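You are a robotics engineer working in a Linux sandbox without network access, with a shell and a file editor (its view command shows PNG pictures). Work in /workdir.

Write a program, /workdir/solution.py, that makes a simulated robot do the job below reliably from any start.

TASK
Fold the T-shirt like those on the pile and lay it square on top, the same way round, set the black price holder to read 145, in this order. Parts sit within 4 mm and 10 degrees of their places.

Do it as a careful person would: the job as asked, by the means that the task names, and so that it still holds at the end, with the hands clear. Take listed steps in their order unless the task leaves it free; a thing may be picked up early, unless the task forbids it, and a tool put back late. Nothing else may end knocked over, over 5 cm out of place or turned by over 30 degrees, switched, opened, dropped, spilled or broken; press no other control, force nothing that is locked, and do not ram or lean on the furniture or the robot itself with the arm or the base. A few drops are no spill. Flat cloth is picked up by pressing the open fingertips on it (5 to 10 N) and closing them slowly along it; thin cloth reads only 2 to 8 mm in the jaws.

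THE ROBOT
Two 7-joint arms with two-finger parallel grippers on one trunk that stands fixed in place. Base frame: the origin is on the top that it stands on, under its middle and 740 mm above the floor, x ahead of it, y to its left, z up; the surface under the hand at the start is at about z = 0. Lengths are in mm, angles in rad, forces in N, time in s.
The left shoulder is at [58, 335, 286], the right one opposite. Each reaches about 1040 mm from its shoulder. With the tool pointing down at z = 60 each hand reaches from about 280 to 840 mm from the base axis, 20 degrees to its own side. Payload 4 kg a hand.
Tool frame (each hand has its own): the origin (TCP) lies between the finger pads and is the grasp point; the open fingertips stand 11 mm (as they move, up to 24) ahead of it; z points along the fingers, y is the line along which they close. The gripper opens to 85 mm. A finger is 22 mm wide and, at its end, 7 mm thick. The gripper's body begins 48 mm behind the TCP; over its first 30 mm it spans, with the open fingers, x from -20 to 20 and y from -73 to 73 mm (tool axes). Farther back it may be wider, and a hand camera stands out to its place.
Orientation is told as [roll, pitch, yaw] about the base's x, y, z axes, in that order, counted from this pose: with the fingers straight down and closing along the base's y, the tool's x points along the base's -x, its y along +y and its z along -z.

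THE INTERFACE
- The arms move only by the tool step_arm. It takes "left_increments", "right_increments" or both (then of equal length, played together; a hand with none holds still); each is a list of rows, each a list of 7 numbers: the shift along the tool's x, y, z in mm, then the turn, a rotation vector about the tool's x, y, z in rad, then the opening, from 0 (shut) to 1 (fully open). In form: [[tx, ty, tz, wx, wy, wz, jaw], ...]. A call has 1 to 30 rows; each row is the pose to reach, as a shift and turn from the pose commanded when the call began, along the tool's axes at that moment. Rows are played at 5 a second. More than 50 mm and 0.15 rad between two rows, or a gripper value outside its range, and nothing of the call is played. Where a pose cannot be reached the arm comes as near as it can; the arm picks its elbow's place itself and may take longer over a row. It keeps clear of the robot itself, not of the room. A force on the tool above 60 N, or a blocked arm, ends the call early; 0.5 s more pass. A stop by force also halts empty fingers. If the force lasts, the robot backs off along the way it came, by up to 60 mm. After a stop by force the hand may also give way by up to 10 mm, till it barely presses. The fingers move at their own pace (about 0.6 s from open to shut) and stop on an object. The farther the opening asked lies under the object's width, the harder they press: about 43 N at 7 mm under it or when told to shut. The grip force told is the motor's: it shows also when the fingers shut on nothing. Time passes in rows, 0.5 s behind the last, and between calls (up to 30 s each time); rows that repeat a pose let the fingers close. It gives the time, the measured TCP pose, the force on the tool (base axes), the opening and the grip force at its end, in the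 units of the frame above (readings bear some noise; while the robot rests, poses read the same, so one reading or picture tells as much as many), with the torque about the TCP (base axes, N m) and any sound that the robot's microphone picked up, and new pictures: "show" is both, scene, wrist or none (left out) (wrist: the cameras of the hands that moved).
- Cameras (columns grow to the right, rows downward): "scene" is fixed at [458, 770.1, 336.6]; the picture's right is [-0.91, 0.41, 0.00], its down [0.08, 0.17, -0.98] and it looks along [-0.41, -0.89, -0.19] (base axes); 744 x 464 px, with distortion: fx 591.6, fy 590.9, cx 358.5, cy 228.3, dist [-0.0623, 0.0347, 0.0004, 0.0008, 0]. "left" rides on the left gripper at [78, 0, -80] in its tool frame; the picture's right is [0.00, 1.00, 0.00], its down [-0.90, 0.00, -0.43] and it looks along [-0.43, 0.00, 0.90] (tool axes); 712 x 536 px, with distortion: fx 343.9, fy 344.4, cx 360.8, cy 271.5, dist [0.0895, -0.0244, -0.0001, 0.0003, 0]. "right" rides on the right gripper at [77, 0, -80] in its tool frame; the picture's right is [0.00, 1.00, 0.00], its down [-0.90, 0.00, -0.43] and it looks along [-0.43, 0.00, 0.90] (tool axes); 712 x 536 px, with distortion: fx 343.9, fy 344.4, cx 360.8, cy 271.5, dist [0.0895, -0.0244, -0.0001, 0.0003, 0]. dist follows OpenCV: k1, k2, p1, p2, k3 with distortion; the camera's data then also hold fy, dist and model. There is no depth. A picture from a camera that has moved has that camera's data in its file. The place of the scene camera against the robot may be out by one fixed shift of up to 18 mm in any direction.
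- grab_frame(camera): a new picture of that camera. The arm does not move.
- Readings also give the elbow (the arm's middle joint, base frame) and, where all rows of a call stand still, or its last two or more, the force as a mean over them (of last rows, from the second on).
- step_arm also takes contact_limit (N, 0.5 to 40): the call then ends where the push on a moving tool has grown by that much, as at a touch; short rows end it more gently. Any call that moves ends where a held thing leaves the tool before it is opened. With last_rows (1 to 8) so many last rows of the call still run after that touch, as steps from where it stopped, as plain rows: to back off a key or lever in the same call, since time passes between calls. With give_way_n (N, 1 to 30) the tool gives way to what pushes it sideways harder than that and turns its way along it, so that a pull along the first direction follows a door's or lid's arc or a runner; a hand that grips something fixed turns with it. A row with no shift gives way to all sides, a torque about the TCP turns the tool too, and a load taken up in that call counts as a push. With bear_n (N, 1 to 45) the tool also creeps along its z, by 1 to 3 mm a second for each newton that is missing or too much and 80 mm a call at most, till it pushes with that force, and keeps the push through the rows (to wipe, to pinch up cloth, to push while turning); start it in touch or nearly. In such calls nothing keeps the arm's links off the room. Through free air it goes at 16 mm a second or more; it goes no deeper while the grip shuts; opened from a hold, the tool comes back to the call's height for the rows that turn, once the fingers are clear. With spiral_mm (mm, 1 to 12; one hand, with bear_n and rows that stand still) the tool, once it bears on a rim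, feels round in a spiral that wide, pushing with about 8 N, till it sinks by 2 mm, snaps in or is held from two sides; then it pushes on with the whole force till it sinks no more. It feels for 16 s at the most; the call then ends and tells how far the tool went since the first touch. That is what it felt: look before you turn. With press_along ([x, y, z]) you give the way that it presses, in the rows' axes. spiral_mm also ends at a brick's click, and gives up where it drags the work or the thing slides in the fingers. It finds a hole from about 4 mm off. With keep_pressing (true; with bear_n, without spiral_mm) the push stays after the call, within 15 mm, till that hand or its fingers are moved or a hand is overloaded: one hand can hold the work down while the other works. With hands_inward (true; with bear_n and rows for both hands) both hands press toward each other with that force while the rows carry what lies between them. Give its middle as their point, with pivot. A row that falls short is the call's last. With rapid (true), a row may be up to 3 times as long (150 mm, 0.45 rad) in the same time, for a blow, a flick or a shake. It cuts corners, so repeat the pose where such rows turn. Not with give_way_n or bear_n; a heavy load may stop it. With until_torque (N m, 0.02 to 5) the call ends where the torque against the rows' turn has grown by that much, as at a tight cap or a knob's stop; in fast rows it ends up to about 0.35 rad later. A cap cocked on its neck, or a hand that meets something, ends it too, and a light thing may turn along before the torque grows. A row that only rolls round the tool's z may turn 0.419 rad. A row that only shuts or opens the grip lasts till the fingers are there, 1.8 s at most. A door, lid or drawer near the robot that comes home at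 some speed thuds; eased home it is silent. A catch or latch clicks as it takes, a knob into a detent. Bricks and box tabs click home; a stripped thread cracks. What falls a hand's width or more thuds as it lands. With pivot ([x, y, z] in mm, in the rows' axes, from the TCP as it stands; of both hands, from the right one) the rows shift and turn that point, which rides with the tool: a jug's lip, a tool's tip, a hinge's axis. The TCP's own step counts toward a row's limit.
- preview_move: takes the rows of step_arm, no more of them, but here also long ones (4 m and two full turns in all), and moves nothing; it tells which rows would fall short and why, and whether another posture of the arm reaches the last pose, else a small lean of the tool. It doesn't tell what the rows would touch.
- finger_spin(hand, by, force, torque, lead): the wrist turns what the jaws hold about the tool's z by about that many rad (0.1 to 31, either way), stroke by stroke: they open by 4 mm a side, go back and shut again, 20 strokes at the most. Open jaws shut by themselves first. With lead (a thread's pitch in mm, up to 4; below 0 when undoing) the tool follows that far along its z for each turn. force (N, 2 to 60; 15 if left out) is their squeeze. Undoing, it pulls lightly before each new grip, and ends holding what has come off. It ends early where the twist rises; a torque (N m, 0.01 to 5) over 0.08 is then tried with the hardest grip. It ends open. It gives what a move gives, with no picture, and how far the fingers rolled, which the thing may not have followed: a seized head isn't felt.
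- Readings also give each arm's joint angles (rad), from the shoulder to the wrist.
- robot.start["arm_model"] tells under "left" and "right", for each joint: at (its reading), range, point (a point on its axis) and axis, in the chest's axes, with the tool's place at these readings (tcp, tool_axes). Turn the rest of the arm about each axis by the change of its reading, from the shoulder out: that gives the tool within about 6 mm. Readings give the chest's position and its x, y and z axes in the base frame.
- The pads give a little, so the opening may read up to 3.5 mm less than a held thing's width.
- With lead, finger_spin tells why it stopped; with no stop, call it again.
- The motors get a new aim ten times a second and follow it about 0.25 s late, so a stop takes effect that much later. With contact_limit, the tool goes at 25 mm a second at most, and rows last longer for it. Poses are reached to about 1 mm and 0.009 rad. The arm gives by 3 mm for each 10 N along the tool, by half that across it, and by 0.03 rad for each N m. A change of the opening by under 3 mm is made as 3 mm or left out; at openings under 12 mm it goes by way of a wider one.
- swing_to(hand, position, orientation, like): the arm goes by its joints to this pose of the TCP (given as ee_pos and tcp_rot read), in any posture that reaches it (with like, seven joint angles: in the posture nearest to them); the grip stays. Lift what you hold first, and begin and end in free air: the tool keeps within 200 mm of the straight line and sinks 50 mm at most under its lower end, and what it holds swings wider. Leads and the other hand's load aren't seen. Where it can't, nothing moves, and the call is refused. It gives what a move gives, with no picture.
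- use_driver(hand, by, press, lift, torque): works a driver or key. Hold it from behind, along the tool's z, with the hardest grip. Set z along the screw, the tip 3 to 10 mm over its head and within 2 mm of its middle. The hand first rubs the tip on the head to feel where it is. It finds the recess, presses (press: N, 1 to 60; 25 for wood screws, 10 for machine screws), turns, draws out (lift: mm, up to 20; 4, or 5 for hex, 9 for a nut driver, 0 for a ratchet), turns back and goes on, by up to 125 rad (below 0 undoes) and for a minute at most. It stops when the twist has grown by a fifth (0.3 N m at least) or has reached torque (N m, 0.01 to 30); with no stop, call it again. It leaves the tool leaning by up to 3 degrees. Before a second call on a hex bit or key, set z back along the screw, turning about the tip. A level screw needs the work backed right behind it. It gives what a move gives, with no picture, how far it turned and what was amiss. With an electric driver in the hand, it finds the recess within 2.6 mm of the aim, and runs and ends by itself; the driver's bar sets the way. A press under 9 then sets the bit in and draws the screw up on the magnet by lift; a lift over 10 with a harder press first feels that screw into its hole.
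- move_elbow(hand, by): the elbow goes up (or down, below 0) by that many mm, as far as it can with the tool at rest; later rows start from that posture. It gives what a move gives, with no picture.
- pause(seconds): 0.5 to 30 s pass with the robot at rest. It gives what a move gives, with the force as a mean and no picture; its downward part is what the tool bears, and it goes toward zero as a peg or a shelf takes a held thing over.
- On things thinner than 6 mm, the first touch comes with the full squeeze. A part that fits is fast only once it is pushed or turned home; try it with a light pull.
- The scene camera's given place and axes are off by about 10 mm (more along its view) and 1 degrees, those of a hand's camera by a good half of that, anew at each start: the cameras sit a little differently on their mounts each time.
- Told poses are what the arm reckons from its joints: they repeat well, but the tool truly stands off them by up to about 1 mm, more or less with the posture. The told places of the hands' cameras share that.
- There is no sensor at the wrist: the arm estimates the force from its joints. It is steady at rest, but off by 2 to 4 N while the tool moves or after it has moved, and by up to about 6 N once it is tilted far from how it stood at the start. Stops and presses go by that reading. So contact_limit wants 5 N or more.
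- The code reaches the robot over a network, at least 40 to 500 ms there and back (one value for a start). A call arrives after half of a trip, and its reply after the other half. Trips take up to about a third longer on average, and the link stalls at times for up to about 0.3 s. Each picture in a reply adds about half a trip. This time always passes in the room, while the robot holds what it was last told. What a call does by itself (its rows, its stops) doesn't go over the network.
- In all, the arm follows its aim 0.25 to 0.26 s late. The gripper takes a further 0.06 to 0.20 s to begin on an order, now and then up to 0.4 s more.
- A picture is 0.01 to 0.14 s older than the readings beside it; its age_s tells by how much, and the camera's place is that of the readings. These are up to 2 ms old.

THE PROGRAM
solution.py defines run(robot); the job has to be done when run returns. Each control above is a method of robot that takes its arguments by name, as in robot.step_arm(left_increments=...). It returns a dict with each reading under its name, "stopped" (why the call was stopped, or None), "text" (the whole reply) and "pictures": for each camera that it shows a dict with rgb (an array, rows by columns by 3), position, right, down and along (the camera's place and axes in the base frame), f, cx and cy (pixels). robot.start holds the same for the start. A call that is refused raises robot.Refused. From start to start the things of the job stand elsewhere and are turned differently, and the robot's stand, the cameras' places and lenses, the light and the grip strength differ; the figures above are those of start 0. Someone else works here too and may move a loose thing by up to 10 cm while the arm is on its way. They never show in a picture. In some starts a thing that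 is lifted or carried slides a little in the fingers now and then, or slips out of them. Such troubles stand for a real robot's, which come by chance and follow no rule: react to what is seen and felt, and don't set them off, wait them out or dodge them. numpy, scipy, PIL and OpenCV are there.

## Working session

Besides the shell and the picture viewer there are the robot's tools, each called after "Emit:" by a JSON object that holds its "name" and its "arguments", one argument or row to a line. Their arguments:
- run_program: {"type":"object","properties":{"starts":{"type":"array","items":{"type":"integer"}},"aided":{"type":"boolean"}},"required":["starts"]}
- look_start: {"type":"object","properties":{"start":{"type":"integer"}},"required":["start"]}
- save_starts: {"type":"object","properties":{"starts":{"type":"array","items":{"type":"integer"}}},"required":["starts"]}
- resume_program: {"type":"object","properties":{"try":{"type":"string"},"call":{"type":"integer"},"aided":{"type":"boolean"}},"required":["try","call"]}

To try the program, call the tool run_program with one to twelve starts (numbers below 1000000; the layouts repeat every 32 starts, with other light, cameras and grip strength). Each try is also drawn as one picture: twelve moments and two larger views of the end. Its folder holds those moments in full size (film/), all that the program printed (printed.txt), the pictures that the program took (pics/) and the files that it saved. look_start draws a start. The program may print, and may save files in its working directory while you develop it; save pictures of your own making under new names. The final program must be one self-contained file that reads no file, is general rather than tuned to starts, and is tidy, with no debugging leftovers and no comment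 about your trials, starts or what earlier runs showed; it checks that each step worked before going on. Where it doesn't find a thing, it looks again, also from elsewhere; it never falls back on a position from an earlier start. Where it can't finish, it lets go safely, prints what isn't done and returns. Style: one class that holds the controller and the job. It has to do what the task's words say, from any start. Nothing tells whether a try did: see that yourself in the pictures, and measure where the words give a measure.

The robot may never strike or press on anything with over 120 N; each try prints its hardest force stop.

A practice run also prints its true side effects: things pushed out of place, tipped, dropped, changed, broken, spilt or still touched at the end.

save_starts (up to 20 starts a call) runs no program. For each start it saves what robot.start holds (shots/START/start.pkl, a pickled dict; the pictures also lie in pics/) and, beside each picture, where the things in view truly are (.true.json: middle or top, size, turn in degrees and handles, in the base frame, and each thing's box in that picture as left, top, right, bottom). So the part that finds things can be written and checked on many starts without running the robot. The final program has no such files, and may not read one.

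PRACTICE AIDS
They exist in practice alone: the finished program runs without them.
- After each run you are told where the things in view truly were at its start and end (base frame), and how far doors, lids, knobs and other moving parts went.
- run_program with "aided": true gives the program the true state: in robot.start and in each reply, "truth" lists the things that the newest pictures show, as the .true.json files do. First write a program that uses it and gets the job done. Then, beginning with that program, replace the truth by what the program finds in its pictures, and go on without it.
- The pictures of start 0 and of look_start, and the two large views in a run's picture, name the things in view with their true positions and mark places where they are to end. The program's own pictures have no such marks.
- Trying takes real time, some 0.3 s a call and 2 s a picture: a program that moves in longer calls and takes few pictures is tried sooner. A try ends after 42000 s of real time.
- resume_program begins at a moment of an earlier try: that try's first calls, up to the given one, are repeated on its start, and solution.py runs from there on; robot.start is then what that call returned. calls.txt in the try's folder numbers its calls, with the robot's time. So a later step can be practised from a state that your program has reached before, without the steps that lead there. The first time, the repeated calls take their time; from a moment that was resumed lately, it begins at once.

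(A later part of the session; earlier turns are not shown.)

```bash
cd /workdir && wc -l dev/job.py && sed -n 1,420p dev/job.py
```

```text
1407 dev/job.py
"""Folds a T-shirt onto its pile, then sets a price holder to 145."""
import itertools

import cv2
import numpy as np
from scipy.spatial.transform import Rotation

HANDS = ("left", "right")
OTHER = {"left": "right", "right": "left"}
SIDE = {"left": 1.0, "right": -1.0}
UP = np.array([0.0, 0.0, 1.0])

# The arm, in mm. The hand is a set of balls: place from the shut fingertips in tool axes, and radius.
TIP = 24.0
UPPER_ARM, FOREARM, WRIST = 420.8, 314.4, 309.5
HAND_BALLS = np.array([[0, 0, -275, 46], [0, 0, -215, 46], [0, 0, -160, 46], [0, 0, -115, 40],
                       [78, 28, -115, 24], [78, -28, -115, 24], [0, 44, -88, 24], [0, -44, -88, 24], [0, 28, -48, 17], [0, -28, -48, 17],
                       [0, 20, -14, 12], [0, -20, -14, 12]], float)
RADII = np.r_[np.full(9, 50.0), HAND_BALLS[:, 3]]
CAMERA, SIGHT = np.array([78.0, 0.0, -104.0]), np.array([-0.28, 0.0, 0.96])
SURVEY = {"left": [[380, 200, 380, -1.57, 0, 0], [350, 130, 300, -0.6, -0.1, 0.3], [430, 100, 340, 0, 0, 0],
                   [400, 100, 300, 0.8, 0.35, 0], [350, 120, 380, 1.57, 0, -0.1]],
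          "right": [[330, -330, 400, -1.57, 0, 0.15], [330, -400, 300, -0.6, -0.1, -0.3], [430, -480, 340, 0, 0, 0],
                    [400, -420, 300, 0.8, 0.35, 0], [380, -400, 380, 1.57, 0, 0]]}
CELL = 2.0
GRID = np.stack(np.meshgrid(np.arange(-80, 780, CELL), np.arange(-820, 820, CELL), indexing="ij"), -1)

# Half of the flat shirt's outline, from the middle of its hem; half the sides of a folded one, and the pile's top.
HALF_SHIRT = np.array([[0, 153], [250, 153], [260, 190], [340, 235], [385, 135], [408, 65], [392, 0]], float)
SHIRT = np.r_[HALF_SHIRT, HALF_SHIRT[-2::-1] * [1, -1]]
NECKLINE = (0, 24, 50, 100), (402, 405, 413, 388)
FOLDED, PILE_TOP = np.array([114.5, 94.5]), 66.0
# The least shares of the sleeves, shoulders, collar and body that have to lie in place before folding.
FLAT = np.array([0.05, 0.05, 0.5, 0.5, 0.9, 0.86])
# The side creases' distance from the middle, and how far from the cross fold the packet is held.
CREASE, CLAMP = 86.0, 68.0
PILE_GRID = np.stack(np.meshgrid(np.arange(-160, 160.0), np.arange(-150, 150.0), indexing="ij"), -1)

PRICE = "145"
# The digits' strokes, in half millimetres from the upper left of a tile's front.
STROKES = {"1": [(25, 14), (33, 8), (33, 54)],
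           "4": [(37, 54), (37, 8), (29, 8), (19, 44), (41, 44)],
           "5": [(39, 8), (22, 8), (22, 27), (30, 23), (39, 26), (39, 48), (35, 54), (25, 54), (21, 43)]}
PITCH, SLOT_DEPTH, TILE_HEIGHT, TILE_TOP, TILE_GRIP = 48.0, 16.0, 58.0, 64.0, 26.0
SOUNDINGS = [(along, aside) for aside in (0, 2.2, -2.2) for along in (0, 2.5, -2.5, 5, -5)] + [(7.5, 0), (-7.5, 0)]


def unit(v):
    v = np.asarray(v, float)
    return v / np.maximum(np.linalg.norm(v, axis=-1, keepdims=True), 1e-9)


def bearing(v):
    return np.arctan2(v[..., 1], v[..., 0])


def heading(angle):
    return np.stack([np.cos(angle), np.sin(angle)], -1)


def across(v):
    return np.stack([-v[..., 1], v[..., 0]], -1)


def wrap(angle):
    return (angle + np.pi) % (2 * np.pi) - np.pi


def axes(pose):
    """Tool axes (as columns) of poses [x, y, z, yaw, lean, side lean].

    x, y, z is the point between the shut fingertips and yaw the side on which the camera
    stands. The fingers point down, leaning toward the camera's side and to the left of it.
    """
    pose = np.asarray(pose, float)
    flat = pose.reshape(-1, pose.shape[-1])
    zero = np.zeros(len(flat))
    turn = Rotation.from_rotvec(np.c_[zero, zero, flat[:, 3]]) * Rotation.from_rotvec(np.c_[flat[:, 5], -flat[:, 4], zero])
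    return (turn.as_matrix() * [1, -1, -1]).reshape(pose.shape[:-1] + (3, 3))


def as_pose(tip, turn, about):
    """The pose with these tool axes whose yaw lies nearest to about."""
    z = turn[:, 2]
    lean = unit(z[:2]) * np.arccos(np.clip(-z[2], -1, 1))
    yaw = about + wrap(bearing(Rotation.from_rotvec([-lean[1], lean[0], 0]).apply(turn[:, 0])) - about)
    return np.r_[tip, yaw, lean @ heading(yaw), lean @ heading(yaw + np.pi / 2)]


def frames(places):
    """Axes (as columns) of things at places [x, y, z, yaw, pitch, roll]."""
    return Rotation.from_euler("ZYX", np.array(places)[..., 3:6]).as_matrix()


def raised(flat, z):
    return np.concatenate([flat, np.broadcast_to(z, flat.shape[:-1])[..., None]], -1)


def placed(points, place):
    """Flat points of a thing at [x, y, turn], in the base frame."""
    points = np.asarray(points, float)
    return place[:2] + points[..., :1] * heading(place[2]) + points[..., 1:2] * across(heading(place[2]))


def local(points, place):
    off = np.asarray(points, float)[..., :2] - place[:2]
    return np.stack([off @ heading(place[2]), off @ across(heading(place[2]))], -1)


def is_blue(rgb):
    r, g, b = np.moveaxis(rgb.astype(np.float32), -1, 0)
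    return (b > 1.25 * r + 4) & (g > 1.15 * r + 2) & (b < 1.75 * g + 4) & (g < 1.3 * b)


def patches(mask, least):
    """The mask's patches of at least so many square mm, filled, the largest first."""
    outlines = cv2.findContours(cv2.morphologyEx(mask.astype(np.uint8), cv2.MORPH_OPEN, np.ones((3, 3))), cv2.RETR_EXTERNAL, cv2.CHAIN_APPROX_NONE)[0]
    outlines = sorted((o for o in outlines if cv2.contourArea(o) * CELL ** 2 > least), key=cv2.contourArea, reverse=True)
    return [cv2.drawContours(np.zeros(mask.shape, np.uint8), [o], 0, 1, -1) > 0 for o in outlines]


def blue_patches(rgb, least):
    """1 on the blue cloth in a picture or map, its print included, else 0."""
    blue = cv2.morphologyEx(is_blue(rgb).astype(np.uint8), cv2.MORPH_CLOSE, np.ones((7, 7)))
    return sum(patches(blue, least), np.zeros(blue.shape, np.float32))


def blurred(image, sigma):
    return cv2.GaussianBlur(image.astype(np.float32), (0, 0), sigma)


def median_of(maps, unseen):
    """The median of maps that hold nan where they show nothing."""
    stack = np.sort(maps, 0)
    count = np.isfinite(stack).sum(0, keepdims=True)
    middle = np.take_along_axis(stack, np.maximum(count - 1, 0) // 2, 0) + np.take_along_axis(stack, count // 2, 0)
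    return np.where(count, middle / 2, unseen)[0]


def ring(hx, hy, z, x=0.0):
    corners = np.array([[x - hx, -hy, z], [x + hx, -hy, z], [x + hx, hy, z], [x - hx, hy, z]], float)
    return np.stack([corners, np.roll(corners, -1, 0)], 1)


# Edges of the holder and of a tile, from the middle of their tops. A digit reads along x and faces -y.
HOLDER = np.concatenate([ring(78, 25, -23), ring(78, 25, -23), ring(75, 16, -18), ring(72, 10.5, 0)]
                        + [ring(19.6, 4.2, 0, x) for x in (-PITCH, 0, PITCH)])
TILE = np.concatenate([ring(18, 3, 0), ring(18, 3, 0), np.stack([ring(18, 3, 0)[:, 0], ring(18, 3, -38)[:, 0]], 1)])


def joined(*wishes):
    return {hand: [wish for part in wishes for wish in part[hand]] for hand in wishes[0]}


def aim(point, z, turn=0.0, lean=(0.0, 0.0), free=(0.3, 0.6, 0.5)):
    """A wish for the planner: the fingertips' place, the turn of the yaw since the wish before, the
    lean in base axes, and how freely (rad) yaw, lean and side lean may differ from these."""
    return np.r_[point[:2], z, turn, lean, free]


def note(*a):
    pass


class Job:
    def __init__(self, robot):
        self.robot = robot
        self.now = robot.start
        chest = np.array(robot.start["chest position"], float)
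        model = robot.start["arm_model"]
        self.shoulder = {h: chest + [*model[h]["point"][0][:2], model[h]["point"][1][2]] for h in HANDS}
        self.jaw = {h: 1.0 for h in HANDS}
        self.mount = {h: np.zeros(6) for h in HANDS}
        self.boxes = {"foot": (chest[0] - 40, chest[1], 0.0, 95, 65, 130), "pole": (chest[0] - 100, chest[1], 0.0, 110, 30, 700)}
        self.wall = 2000.0

    # ------------------------------------------------------------------ moving

    def call(self, control, **arguments):
        reply = getattr(self.robot, control)(**arguments)
        if "left_ee_pos" in reply:
            self.now = reply
        return reply

    def tool(self, hand):
        turn = Rotation.from_euler("xyz", self.now[hand + "_tcp_rot"]).as_matrix() * [-1, 1, -1]
        return np.array(self.now[hand + "_ee_pos"], float), turn

    def pose(self, hand):
        tcp, turn = self.tool(hand)
        joints = self.now[hand + "_joint angles"]
        about = -SIDE[hand] * (joints[0] + joints[2] * np.cos(joints[1]) + joints[6] + joints[4] * np.cos(joints[5]))
        return as_pose(tcp + TIP * turn[:, 2], turn, about)

    def gap(self, hand):
        return self.now[hand + "_finger_gap"]

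    def rows(self, hand, track):
        tcp, turn = self.tool(hand)
        goal = axes(track)
        shift = (track[:, :3] - TIP * goal[:, :, 2] - tcp) @ turn
        return np.c_[shift, Rotation.from_matrix(turn.T @ goal).as_rotvec(), track[:, 6]].tolist()

    def move(self, *ways, speed=210.0, **options):
        """Moves through ways, each a dict from hand to pose, with the opening as a seventh number."""
        hands = [h for h in HANDS if any(h in way for way in ways)]
        at = {h: np.r_[self.pose(h), self.jaw[h]] for h in hands}
        track = {h: [] for h in hands}
        for way in ways:
            goal = {h: np.r_[way.get(h, ()), at[h][len(way.get(h, ())):]] for h in hands}
            count = 1
            for h in hands:
                change = goal[h] - at[h]
                turn = abs(change[3]) + np.linalg.norm(change[4:6])
                count = max(count, int(np.ceil(5 * max(np.linalg.norm(change[:3]) / speed, turn / 0.62))))
            for h in hands:
                track[h].extend(np.linspace(at[h], goal[h], count + 1)[1:])
            at = goal
        for first in range(0, len(track[hands[0]]), 30):
            part = {h: np.array(track[h][first:first + 30]) for h in hands}
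            reply = self.call("step_arm", **{h + "_increments": self.rows(h, part[h]) for h in hands}, **options)
            self.jaw.update({h: part[h][-1, 6] for h in hands})
            if reply["stopped"] or "out of reach" in reply["text"]:
                return False
        return True

    def grip(self, hands, opening, **options):
        return self.move({h: np.r_[self.pose(h), opening] for h in hands}, **options)

    # ------------------------------------------------------------------ planning

    def posture(self, hand, poses):
        """Elbow, wrist and tool axes with the elbow up, and how far the arm is stretched, bent and rolled."""
        turn = axes(poses)
        shoulder = self.shoulder[hand]
        wrist = poses[..., :3] - (WRIST + TIP) * turn[..., 2]
        span = np.linalg.norm(wrist - shoulder, axis=-1, keepdims=True)
        along = (wrist - shoulder) / span
        part = np.minimum((span ** 2 + UPPER_ARM ** 2 - FOREARM ** 2) / (2 * span), UPPER_ARM - 1)
        elbow = shoulder + along * part + unit(UP - along * along[..., 2:]) * np.sqrt(UPPER_ARM ** 2 - part ** 2)
        forearm = np.einsum("...i,...ij->...j", unit(wrist - elbow), turn)
        about = poses[..., 3] - bearing(wrist - shoulder)
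        roll = about + wrap(bearing(forearm) - about)
        return elbow, wrist, turn, span[..., 0], np.arccos(np.clip(forearm[..., 2], -1, 1)), roll

    def strain(self, poses):
        """By how much (mm) both arms' poses leave their reach or come too near to anything; zero is good."""
        found, balls = [], {}
        boxes = np.array(list(self.boxes.values()), float)
        for hand in HANDS:
            elbow, wrist, turn, span, bend, roll = self.posture(hand, poses[hand])
            shoulder, elbow, wrist = self.shoulder[hand], elbow[..., None, :], wrist[..., None, :]
            tool = poses[hand][..., None, :3] + np.einsum("...ij,kj->...ki", turn, HAND_BALLS[:, :3])
            balls[hand] = np.concatenate([shoulder + (elbow - shoulder) * np.linspace(0, 1, 5)[:, None],
                                          elbow + (wrist - elbow) * np.linspace(0.25, 1, 4)[:, None], tool], -2)
            found.append(np.stack([262 - span, span - 712, 200 * (bend - 1.93), 200 * (0.25 - bend), 200 * (abs(roll) - 2.7),
                                   150 - np.linalg.norm(wrist[..., 0, :2] - shoulder[:2], axis=-1)], -1))
            found.append((HAND_BALLS[:, 3] + 6 - tool[..., 2])[..., :-2])
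            found.append((balls[hand][..., 0] + RADII + 18 - self.wall)[..., 8:])
            for column in self.shoulder.values():
                off = tool - column
                off[..., 2] = np.maximum(off[..., 2], 0)
                found.append(HAND_BALLS[:, 3] + 66 - np.linalg.norm(off, axis=-1))
            off = tool[..., None, :2] - boxes[:, :2]
            out = np.stack([abs((off * heading(boxes[:, 2])).sum(-1)) - boxes[:, 3],
                            abs((off * across(heading(boxes[:, 2]))).sum(-1)) - boxes[:, 4], tool[..., 2:] - boxes[:, 5]], -1)
            distance = np.linalg.norm(np.maximum(out, 0), axis=-1) + np.minimum(out.max(-1), 0)
            found.append(HAND_BALLS[:, 3] + 8 - distance.min(-1))
        apart = np.linalg.norm(balls["left"][..., None, :] - balls["right"][..., None, :, :], axis=-1) - RADII - RADII[:, None]
        found.append(25 - apart.min(-1))
        return np.maximum(np.concatenate(found, -1), 0)

    def strain_of(self, hand, poses):
        """The worst strain in each of one hand's poses, with the other hand where it is."""
        return self.strain({hand: poses, OTHER[hand]: np.broadcast_to(self.pose(OTHER[hand]), poses.shape)}).max(-1)

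    def lean_to_reach(self, hand, points):
        """The least lean, straight from or to the shoulder, that brings each point within the arm's reach."""
        off, tilt = points[:, :3] - self.shoulder[hand], np.linspace(-1.3, 1.3, 27)[:, None]
        out = np.linalg.norm(off[:, :2], axis=1) - (WRIST + TIP) * np.sin(tilt)
        span = np.hypot(out, off[:, 2] + (WRIST + TIP) * np.cos(tilt))
        return unit(off[:, :2]) * tilt[(20 * abs(tilt) + np.max([0 * out, 265 - span, span - 710, 150 - out], 0)).argmin(0)]

    def plan(self, wishes, yaws=None):
        """Chooses the tool orientations for lists of wishes (see aim), one list a hand.

        A hand in yaws starts afresh at its first wish, with that yaw or the opposite one; any other goes on
        from where it is. Returns the cost, the worst strain and the ways.
        """
        yaws = yaws or {}
        hands = list(wishes)
        wish = np.array([wishes[h] for h in hands], float)
        here = {h: self.pose(h) for h in HANDS}
        starts = []
        for hand, first in zip(hands, wish[:, 0]):
            ahead = bearing(first[:3] - self.shoulder[hand])
            options = [here[hand][3]]
            if hand in yaws:
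                options = ahead + wrap(2 * (yaws[hand] - ahead)) / 2 + np.array([-np.pi, 0, np.pi])
                options = options[np.argsort(abs(options + wish[hands.index(hand), :, 3].sum() / 2 - ahead))[:2]]
            starts.append(options)

        def poses_of(x, start):
            change = x.reshape(len(x), len(hands), -1, 3) * wish[..., 6:]
            yaw = np.array(start)[:, None] + np.cumsum(wish[..., 3] + change[..., 0], -1)
            lean = np.stack([(wish[..., 4:6] * heading(yaw)).sum(-1), (wish[..., 4:6] * across(heading(yaw))).sum(-1)], -1)
            place = np.broadcast_to(wish[..., :3], yaw.shape + (3,))
            return np.concatenate([place, yaw[..., None], lean + change[..., 1:]], -1)

        def residuals(x, start):
            ways = poses_of(x, start)
            poses = {}
            for hand in HANDS:
                way = ways[:, hands.index(hand)] if hand in hands else np.broadcast_to(here[hand], ways[:, 0].shape)
                before = way[:, :1] if hand in yaws else np.broadcast_to(here[hand], way[:, :1].shape)
                poses[hand] = np.concatenate([way, (way + np.concatenate([before, way[:, :-1]], 1)) / 2], 1)
            smooth = np.diff(ways[..., 4:], axis=2).reshape(len(x), -1)
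            return np.c_[x, smooth, self.strain(poses).reshape(len(x), -1) / 3]

        best, reaching = None, np.array([self.lean_to_reach(h, points) for h, points in zip(hands, wish)])
        for start in itertools.product(*starts):
            facing = heading(np.array(start)[:, None] + np.cumsum(wish[..., 3], -1))
            x = np.stack([0 * facing[..., 0], (reaching * facing).sum(-1), (reaching * across(facing)).sum(-1)], -1)
            x = np.clip(x / wish[..., 6:], -2, 2).ravel()
            for _ in range(30):
                r = residuals(x + np.r_[np.zeros((1, len(x))), 1e-3 * np.eye(len(x))], start)
                slope = (r[1:] - r[0]) / 1e-3
                steps = np.array([np.linalg.solve(slope @ slope.T + damping * np.eye(len(x)), slope @ r[0]) for damping in (0, 10, 100, 1e3, 1e4)])
                steps /= np.maximum(1, 2.5 * abs(steps * wish[..., 6:].ravel()).max(1, keepdims=True))
                trials = x - np.concatenate([steps, 0.3 * steps, 0.1 * steps, 0 * steps[:1]])
                costs = (residuals(trials, start) ** 2).sum(1)
                x = trials[costs.argmin()]
                if costs.min() > 0.997 * costs[-1] - 0.01:
                    break
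            if best is None or costs.min() < best[0]:
                worst = 3 * residuals(x[None], start)[0, len(x) + 2 * wish[:, 1:, 0].size:].max()
                best = costs.min(), worst, [dict(zip(hands, way)) for way in poses_of(x[None], start)[0].swapaxes(0, 1)]
        return best

    def swing(self, hand, pose):
        """Goes by the joints to a pose, into the posture with the elbow up."""
        elbow, wrist, turn, _, bend, roll = self.posture(hand, pose)
        upper, forearm = unit(elbow - self.shoulder[hand]), unit(wrist - elbow)
        normal = unit(np.cross(upper, forearm))
        outward = heading(bearing(wrist - self.shoulder[hand]))
        like = [-SIDE[hand] * bearing(outward), np.arctan2(upper[:2] @ outward, upper[2]), 0, np.arccos(upper @ forearm),
                SIDE[hand] * np.arctan2(turn[:, 2] @ normal, turn[:, 2] @ np.cross(normal, forearm)), bend, -SIDE[hand] * roll]
        try:
            self.call("swing_to", hand=hand, position=(pose[:3] - TIP * turn[:, 2]).tolist(), like=[float(q) for q in like],
                      orientation=Rotation.from_matrix(turn * [-1, 1, -1]).as_euler("xyz").tolist())
        except self.robot.Refused:
            return False
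        return True

    def travel(self, goal):
        """Takes the hands to poses through free air and leaves their elbows up. Tells whether they got there."""
        here = {h: self.pose(h) for h in HANDS}
        there = {h: goal.get(h, here[h])[:6] for h in HANDS}
        routes = [[there]] + [[{**here, h: there[h]}, there] for h in HANDS]
        for first, second in (HANDS, HANDS[::-1]):
            aside = np.r_[self.shoulder[first][:2] + [330, SIDE[first] * 60], 330, (here[first][3] + there[first][3]) / 2, 0, 0]
            routes.append([{first: aside, second: here[second]}, {first: aside, second: there[second]}, there])

        def cost(route):
            track = {h: np.concatenate([np.linspace(a[h], b[h], 9) for a, b in zip([here] + route, route)]) for h in HANDS}
            strain = self.strain(track)
            return (strain - np.maximum(strain[0], strain[-1])).max() + 2 * len(route)

        above = {h: there[h] + [0, 0, max(0, 170 - there[h][2]), 0, 0, 0] for h in HANDS}
        routes += [[{h: above[h] if way[h] is there[h] else way[h] for h in HANDS} for way in route] + [there] for route in routes]
        route = min(routes, key=cost)
        if not self.move(*[{h: np.r_[way[h], goal.get(h, here[h])[6:]] for h in HANDS} for way in route]):
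            for hand in goal:
                self.swing(hand, there[hand])
        for hand in goal:
            if np.linalg.norm(self.posture(hand, self.pose(hand))[0] - self.now[hand + "_elbow"]) > 70:
                self.swing(hand, there[hand])
        return all(np.linalg.norm(self.pose(h)[:3] - there[h][:3]) + 100 * abs(axes(self.pose(h)) - axes(there[h])).max() < 10 for h in goal)

    # ------------------------------------------------------------------ cloth

    def holds(self, hands):
        return all(self.jaw[h] == 0 and 1.4 < self.gap(h) < 12 for h in hands)

    def pinch(self, way, opening):
        """Presses the open fingertips on cloth at the poses in way and shuts them slowly."""
        near = {h: np.r_[p[:3] - 8 * axes(p)[:, 2], p[3:6], opening] for h, p in way.items()}
        self.move({h: p + [0, 0, 22, 0, 0, 0, 0] for h, p in near.items()}, near)
        self.move(*[{h: self.pose(h) for h in way}] * 8, bear_n=8)
        self.move(*[{h: np.r_[self.pose(h), share * opening] for h in way} for share in (0.75, 0.5, 0.25, 0, 0)], bear_n=8)

    def plan_pick(self, grips, onward, z=0.0):
        """Plans pinches at grips (for each hand, a point and the way into the cloth) and the wishes after them."""
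        wishes = {h: [aim(point, z + 80), aim(point, z, free=(0.05, 0.6, 0.05)), *onward[h]] for h, (point, inward) in grips.items()}
        return self.plan(wishes, {h: bearing(inward) + np.pi / 2 for h, (_, inward) in grips.items()})

    def pick(self, grips, onward, opening=0.4, z=0.0):
        """Pinches the cloth at grips, a little farther in where the jaws come up empty. Lets go of anything thick."""
        plan = self.plan_pick(grips, onward, z)
        note("pick", plan)
        if plan[1] > 30:
            return False
        hover, down = plan[2][:2]
        self.travel({h: np.r_[pose, opening] for h, pose in hover.items()})
        for deeper in (0, 9, 20):
            empty = [h for h in grips if not self.holds([h])]
            if empty:
                if deeper:
                    self.move({h: np.r_[hover[h], opening] for h in empty})
                self.pinch({h: down[h] + np.r_[deeper * grips[h][1], 0, 0, 0, 0] for h in empty}, opening)
            thick = [h for h in empty if self.gap(h) >= 12]
            if thick:
                self.grip(thick, max(opening, *(self.gap(h) / 85 + 0.1 for h in thick)))
                self.move({h: hover[h] for h in thick})
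                return False
        return self.holds(grips)

    def carry(self, wishes, **options):
        plan = self.plan(wishes)
        note("carry", plan)
```

```bash
cd /workdir && cat dev/exp.py && cat dev/build.py && cat dev/stub.py
```

```text
from rig import *
class Late(Exception): pass
class Run(Dev):
    def survey(s,shift=0.):
        S=Dev.survey(s,shift)
        if not os.path.exists('survey.pkl'): pickle.dump((S,s.mount),open('survey.pkl','wb'))
        return S
    def lay_out(s):
        if time.time()-s.t0>6000: raise Late
        r=Dev.lay_out(s); log('LAID',bool(r),s.n,int(time.time()-s.t0)); return r
    def set_price(s):
        r=Dev.set_price(s); log('PRICE',r,s.n,int(time.time()-s.t0)); return r
def run(robot):
    b=Run(robot)
    try: b.run()
    except Late: log('LATE')
"""job.py without its development hooks -> solution.py"""
import re,sys
s=open('/workdir/dev/job.py').read()
s=s.replace('def note(*a):\n    pass\n\n\n','')
s=re.sub(r'\n *note\(.*','',s)
assert 'note(' not in s
compile(s,'solution.py','exec'); open(sys.argv[1] if len(sys.argv)>1 else '/workdir/solution.py','w').write(s)
import sys, importlib
sys.path.insert(0,'/workdir/dev')
def run(robot):
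    import exp
    exp.run(robot)
```

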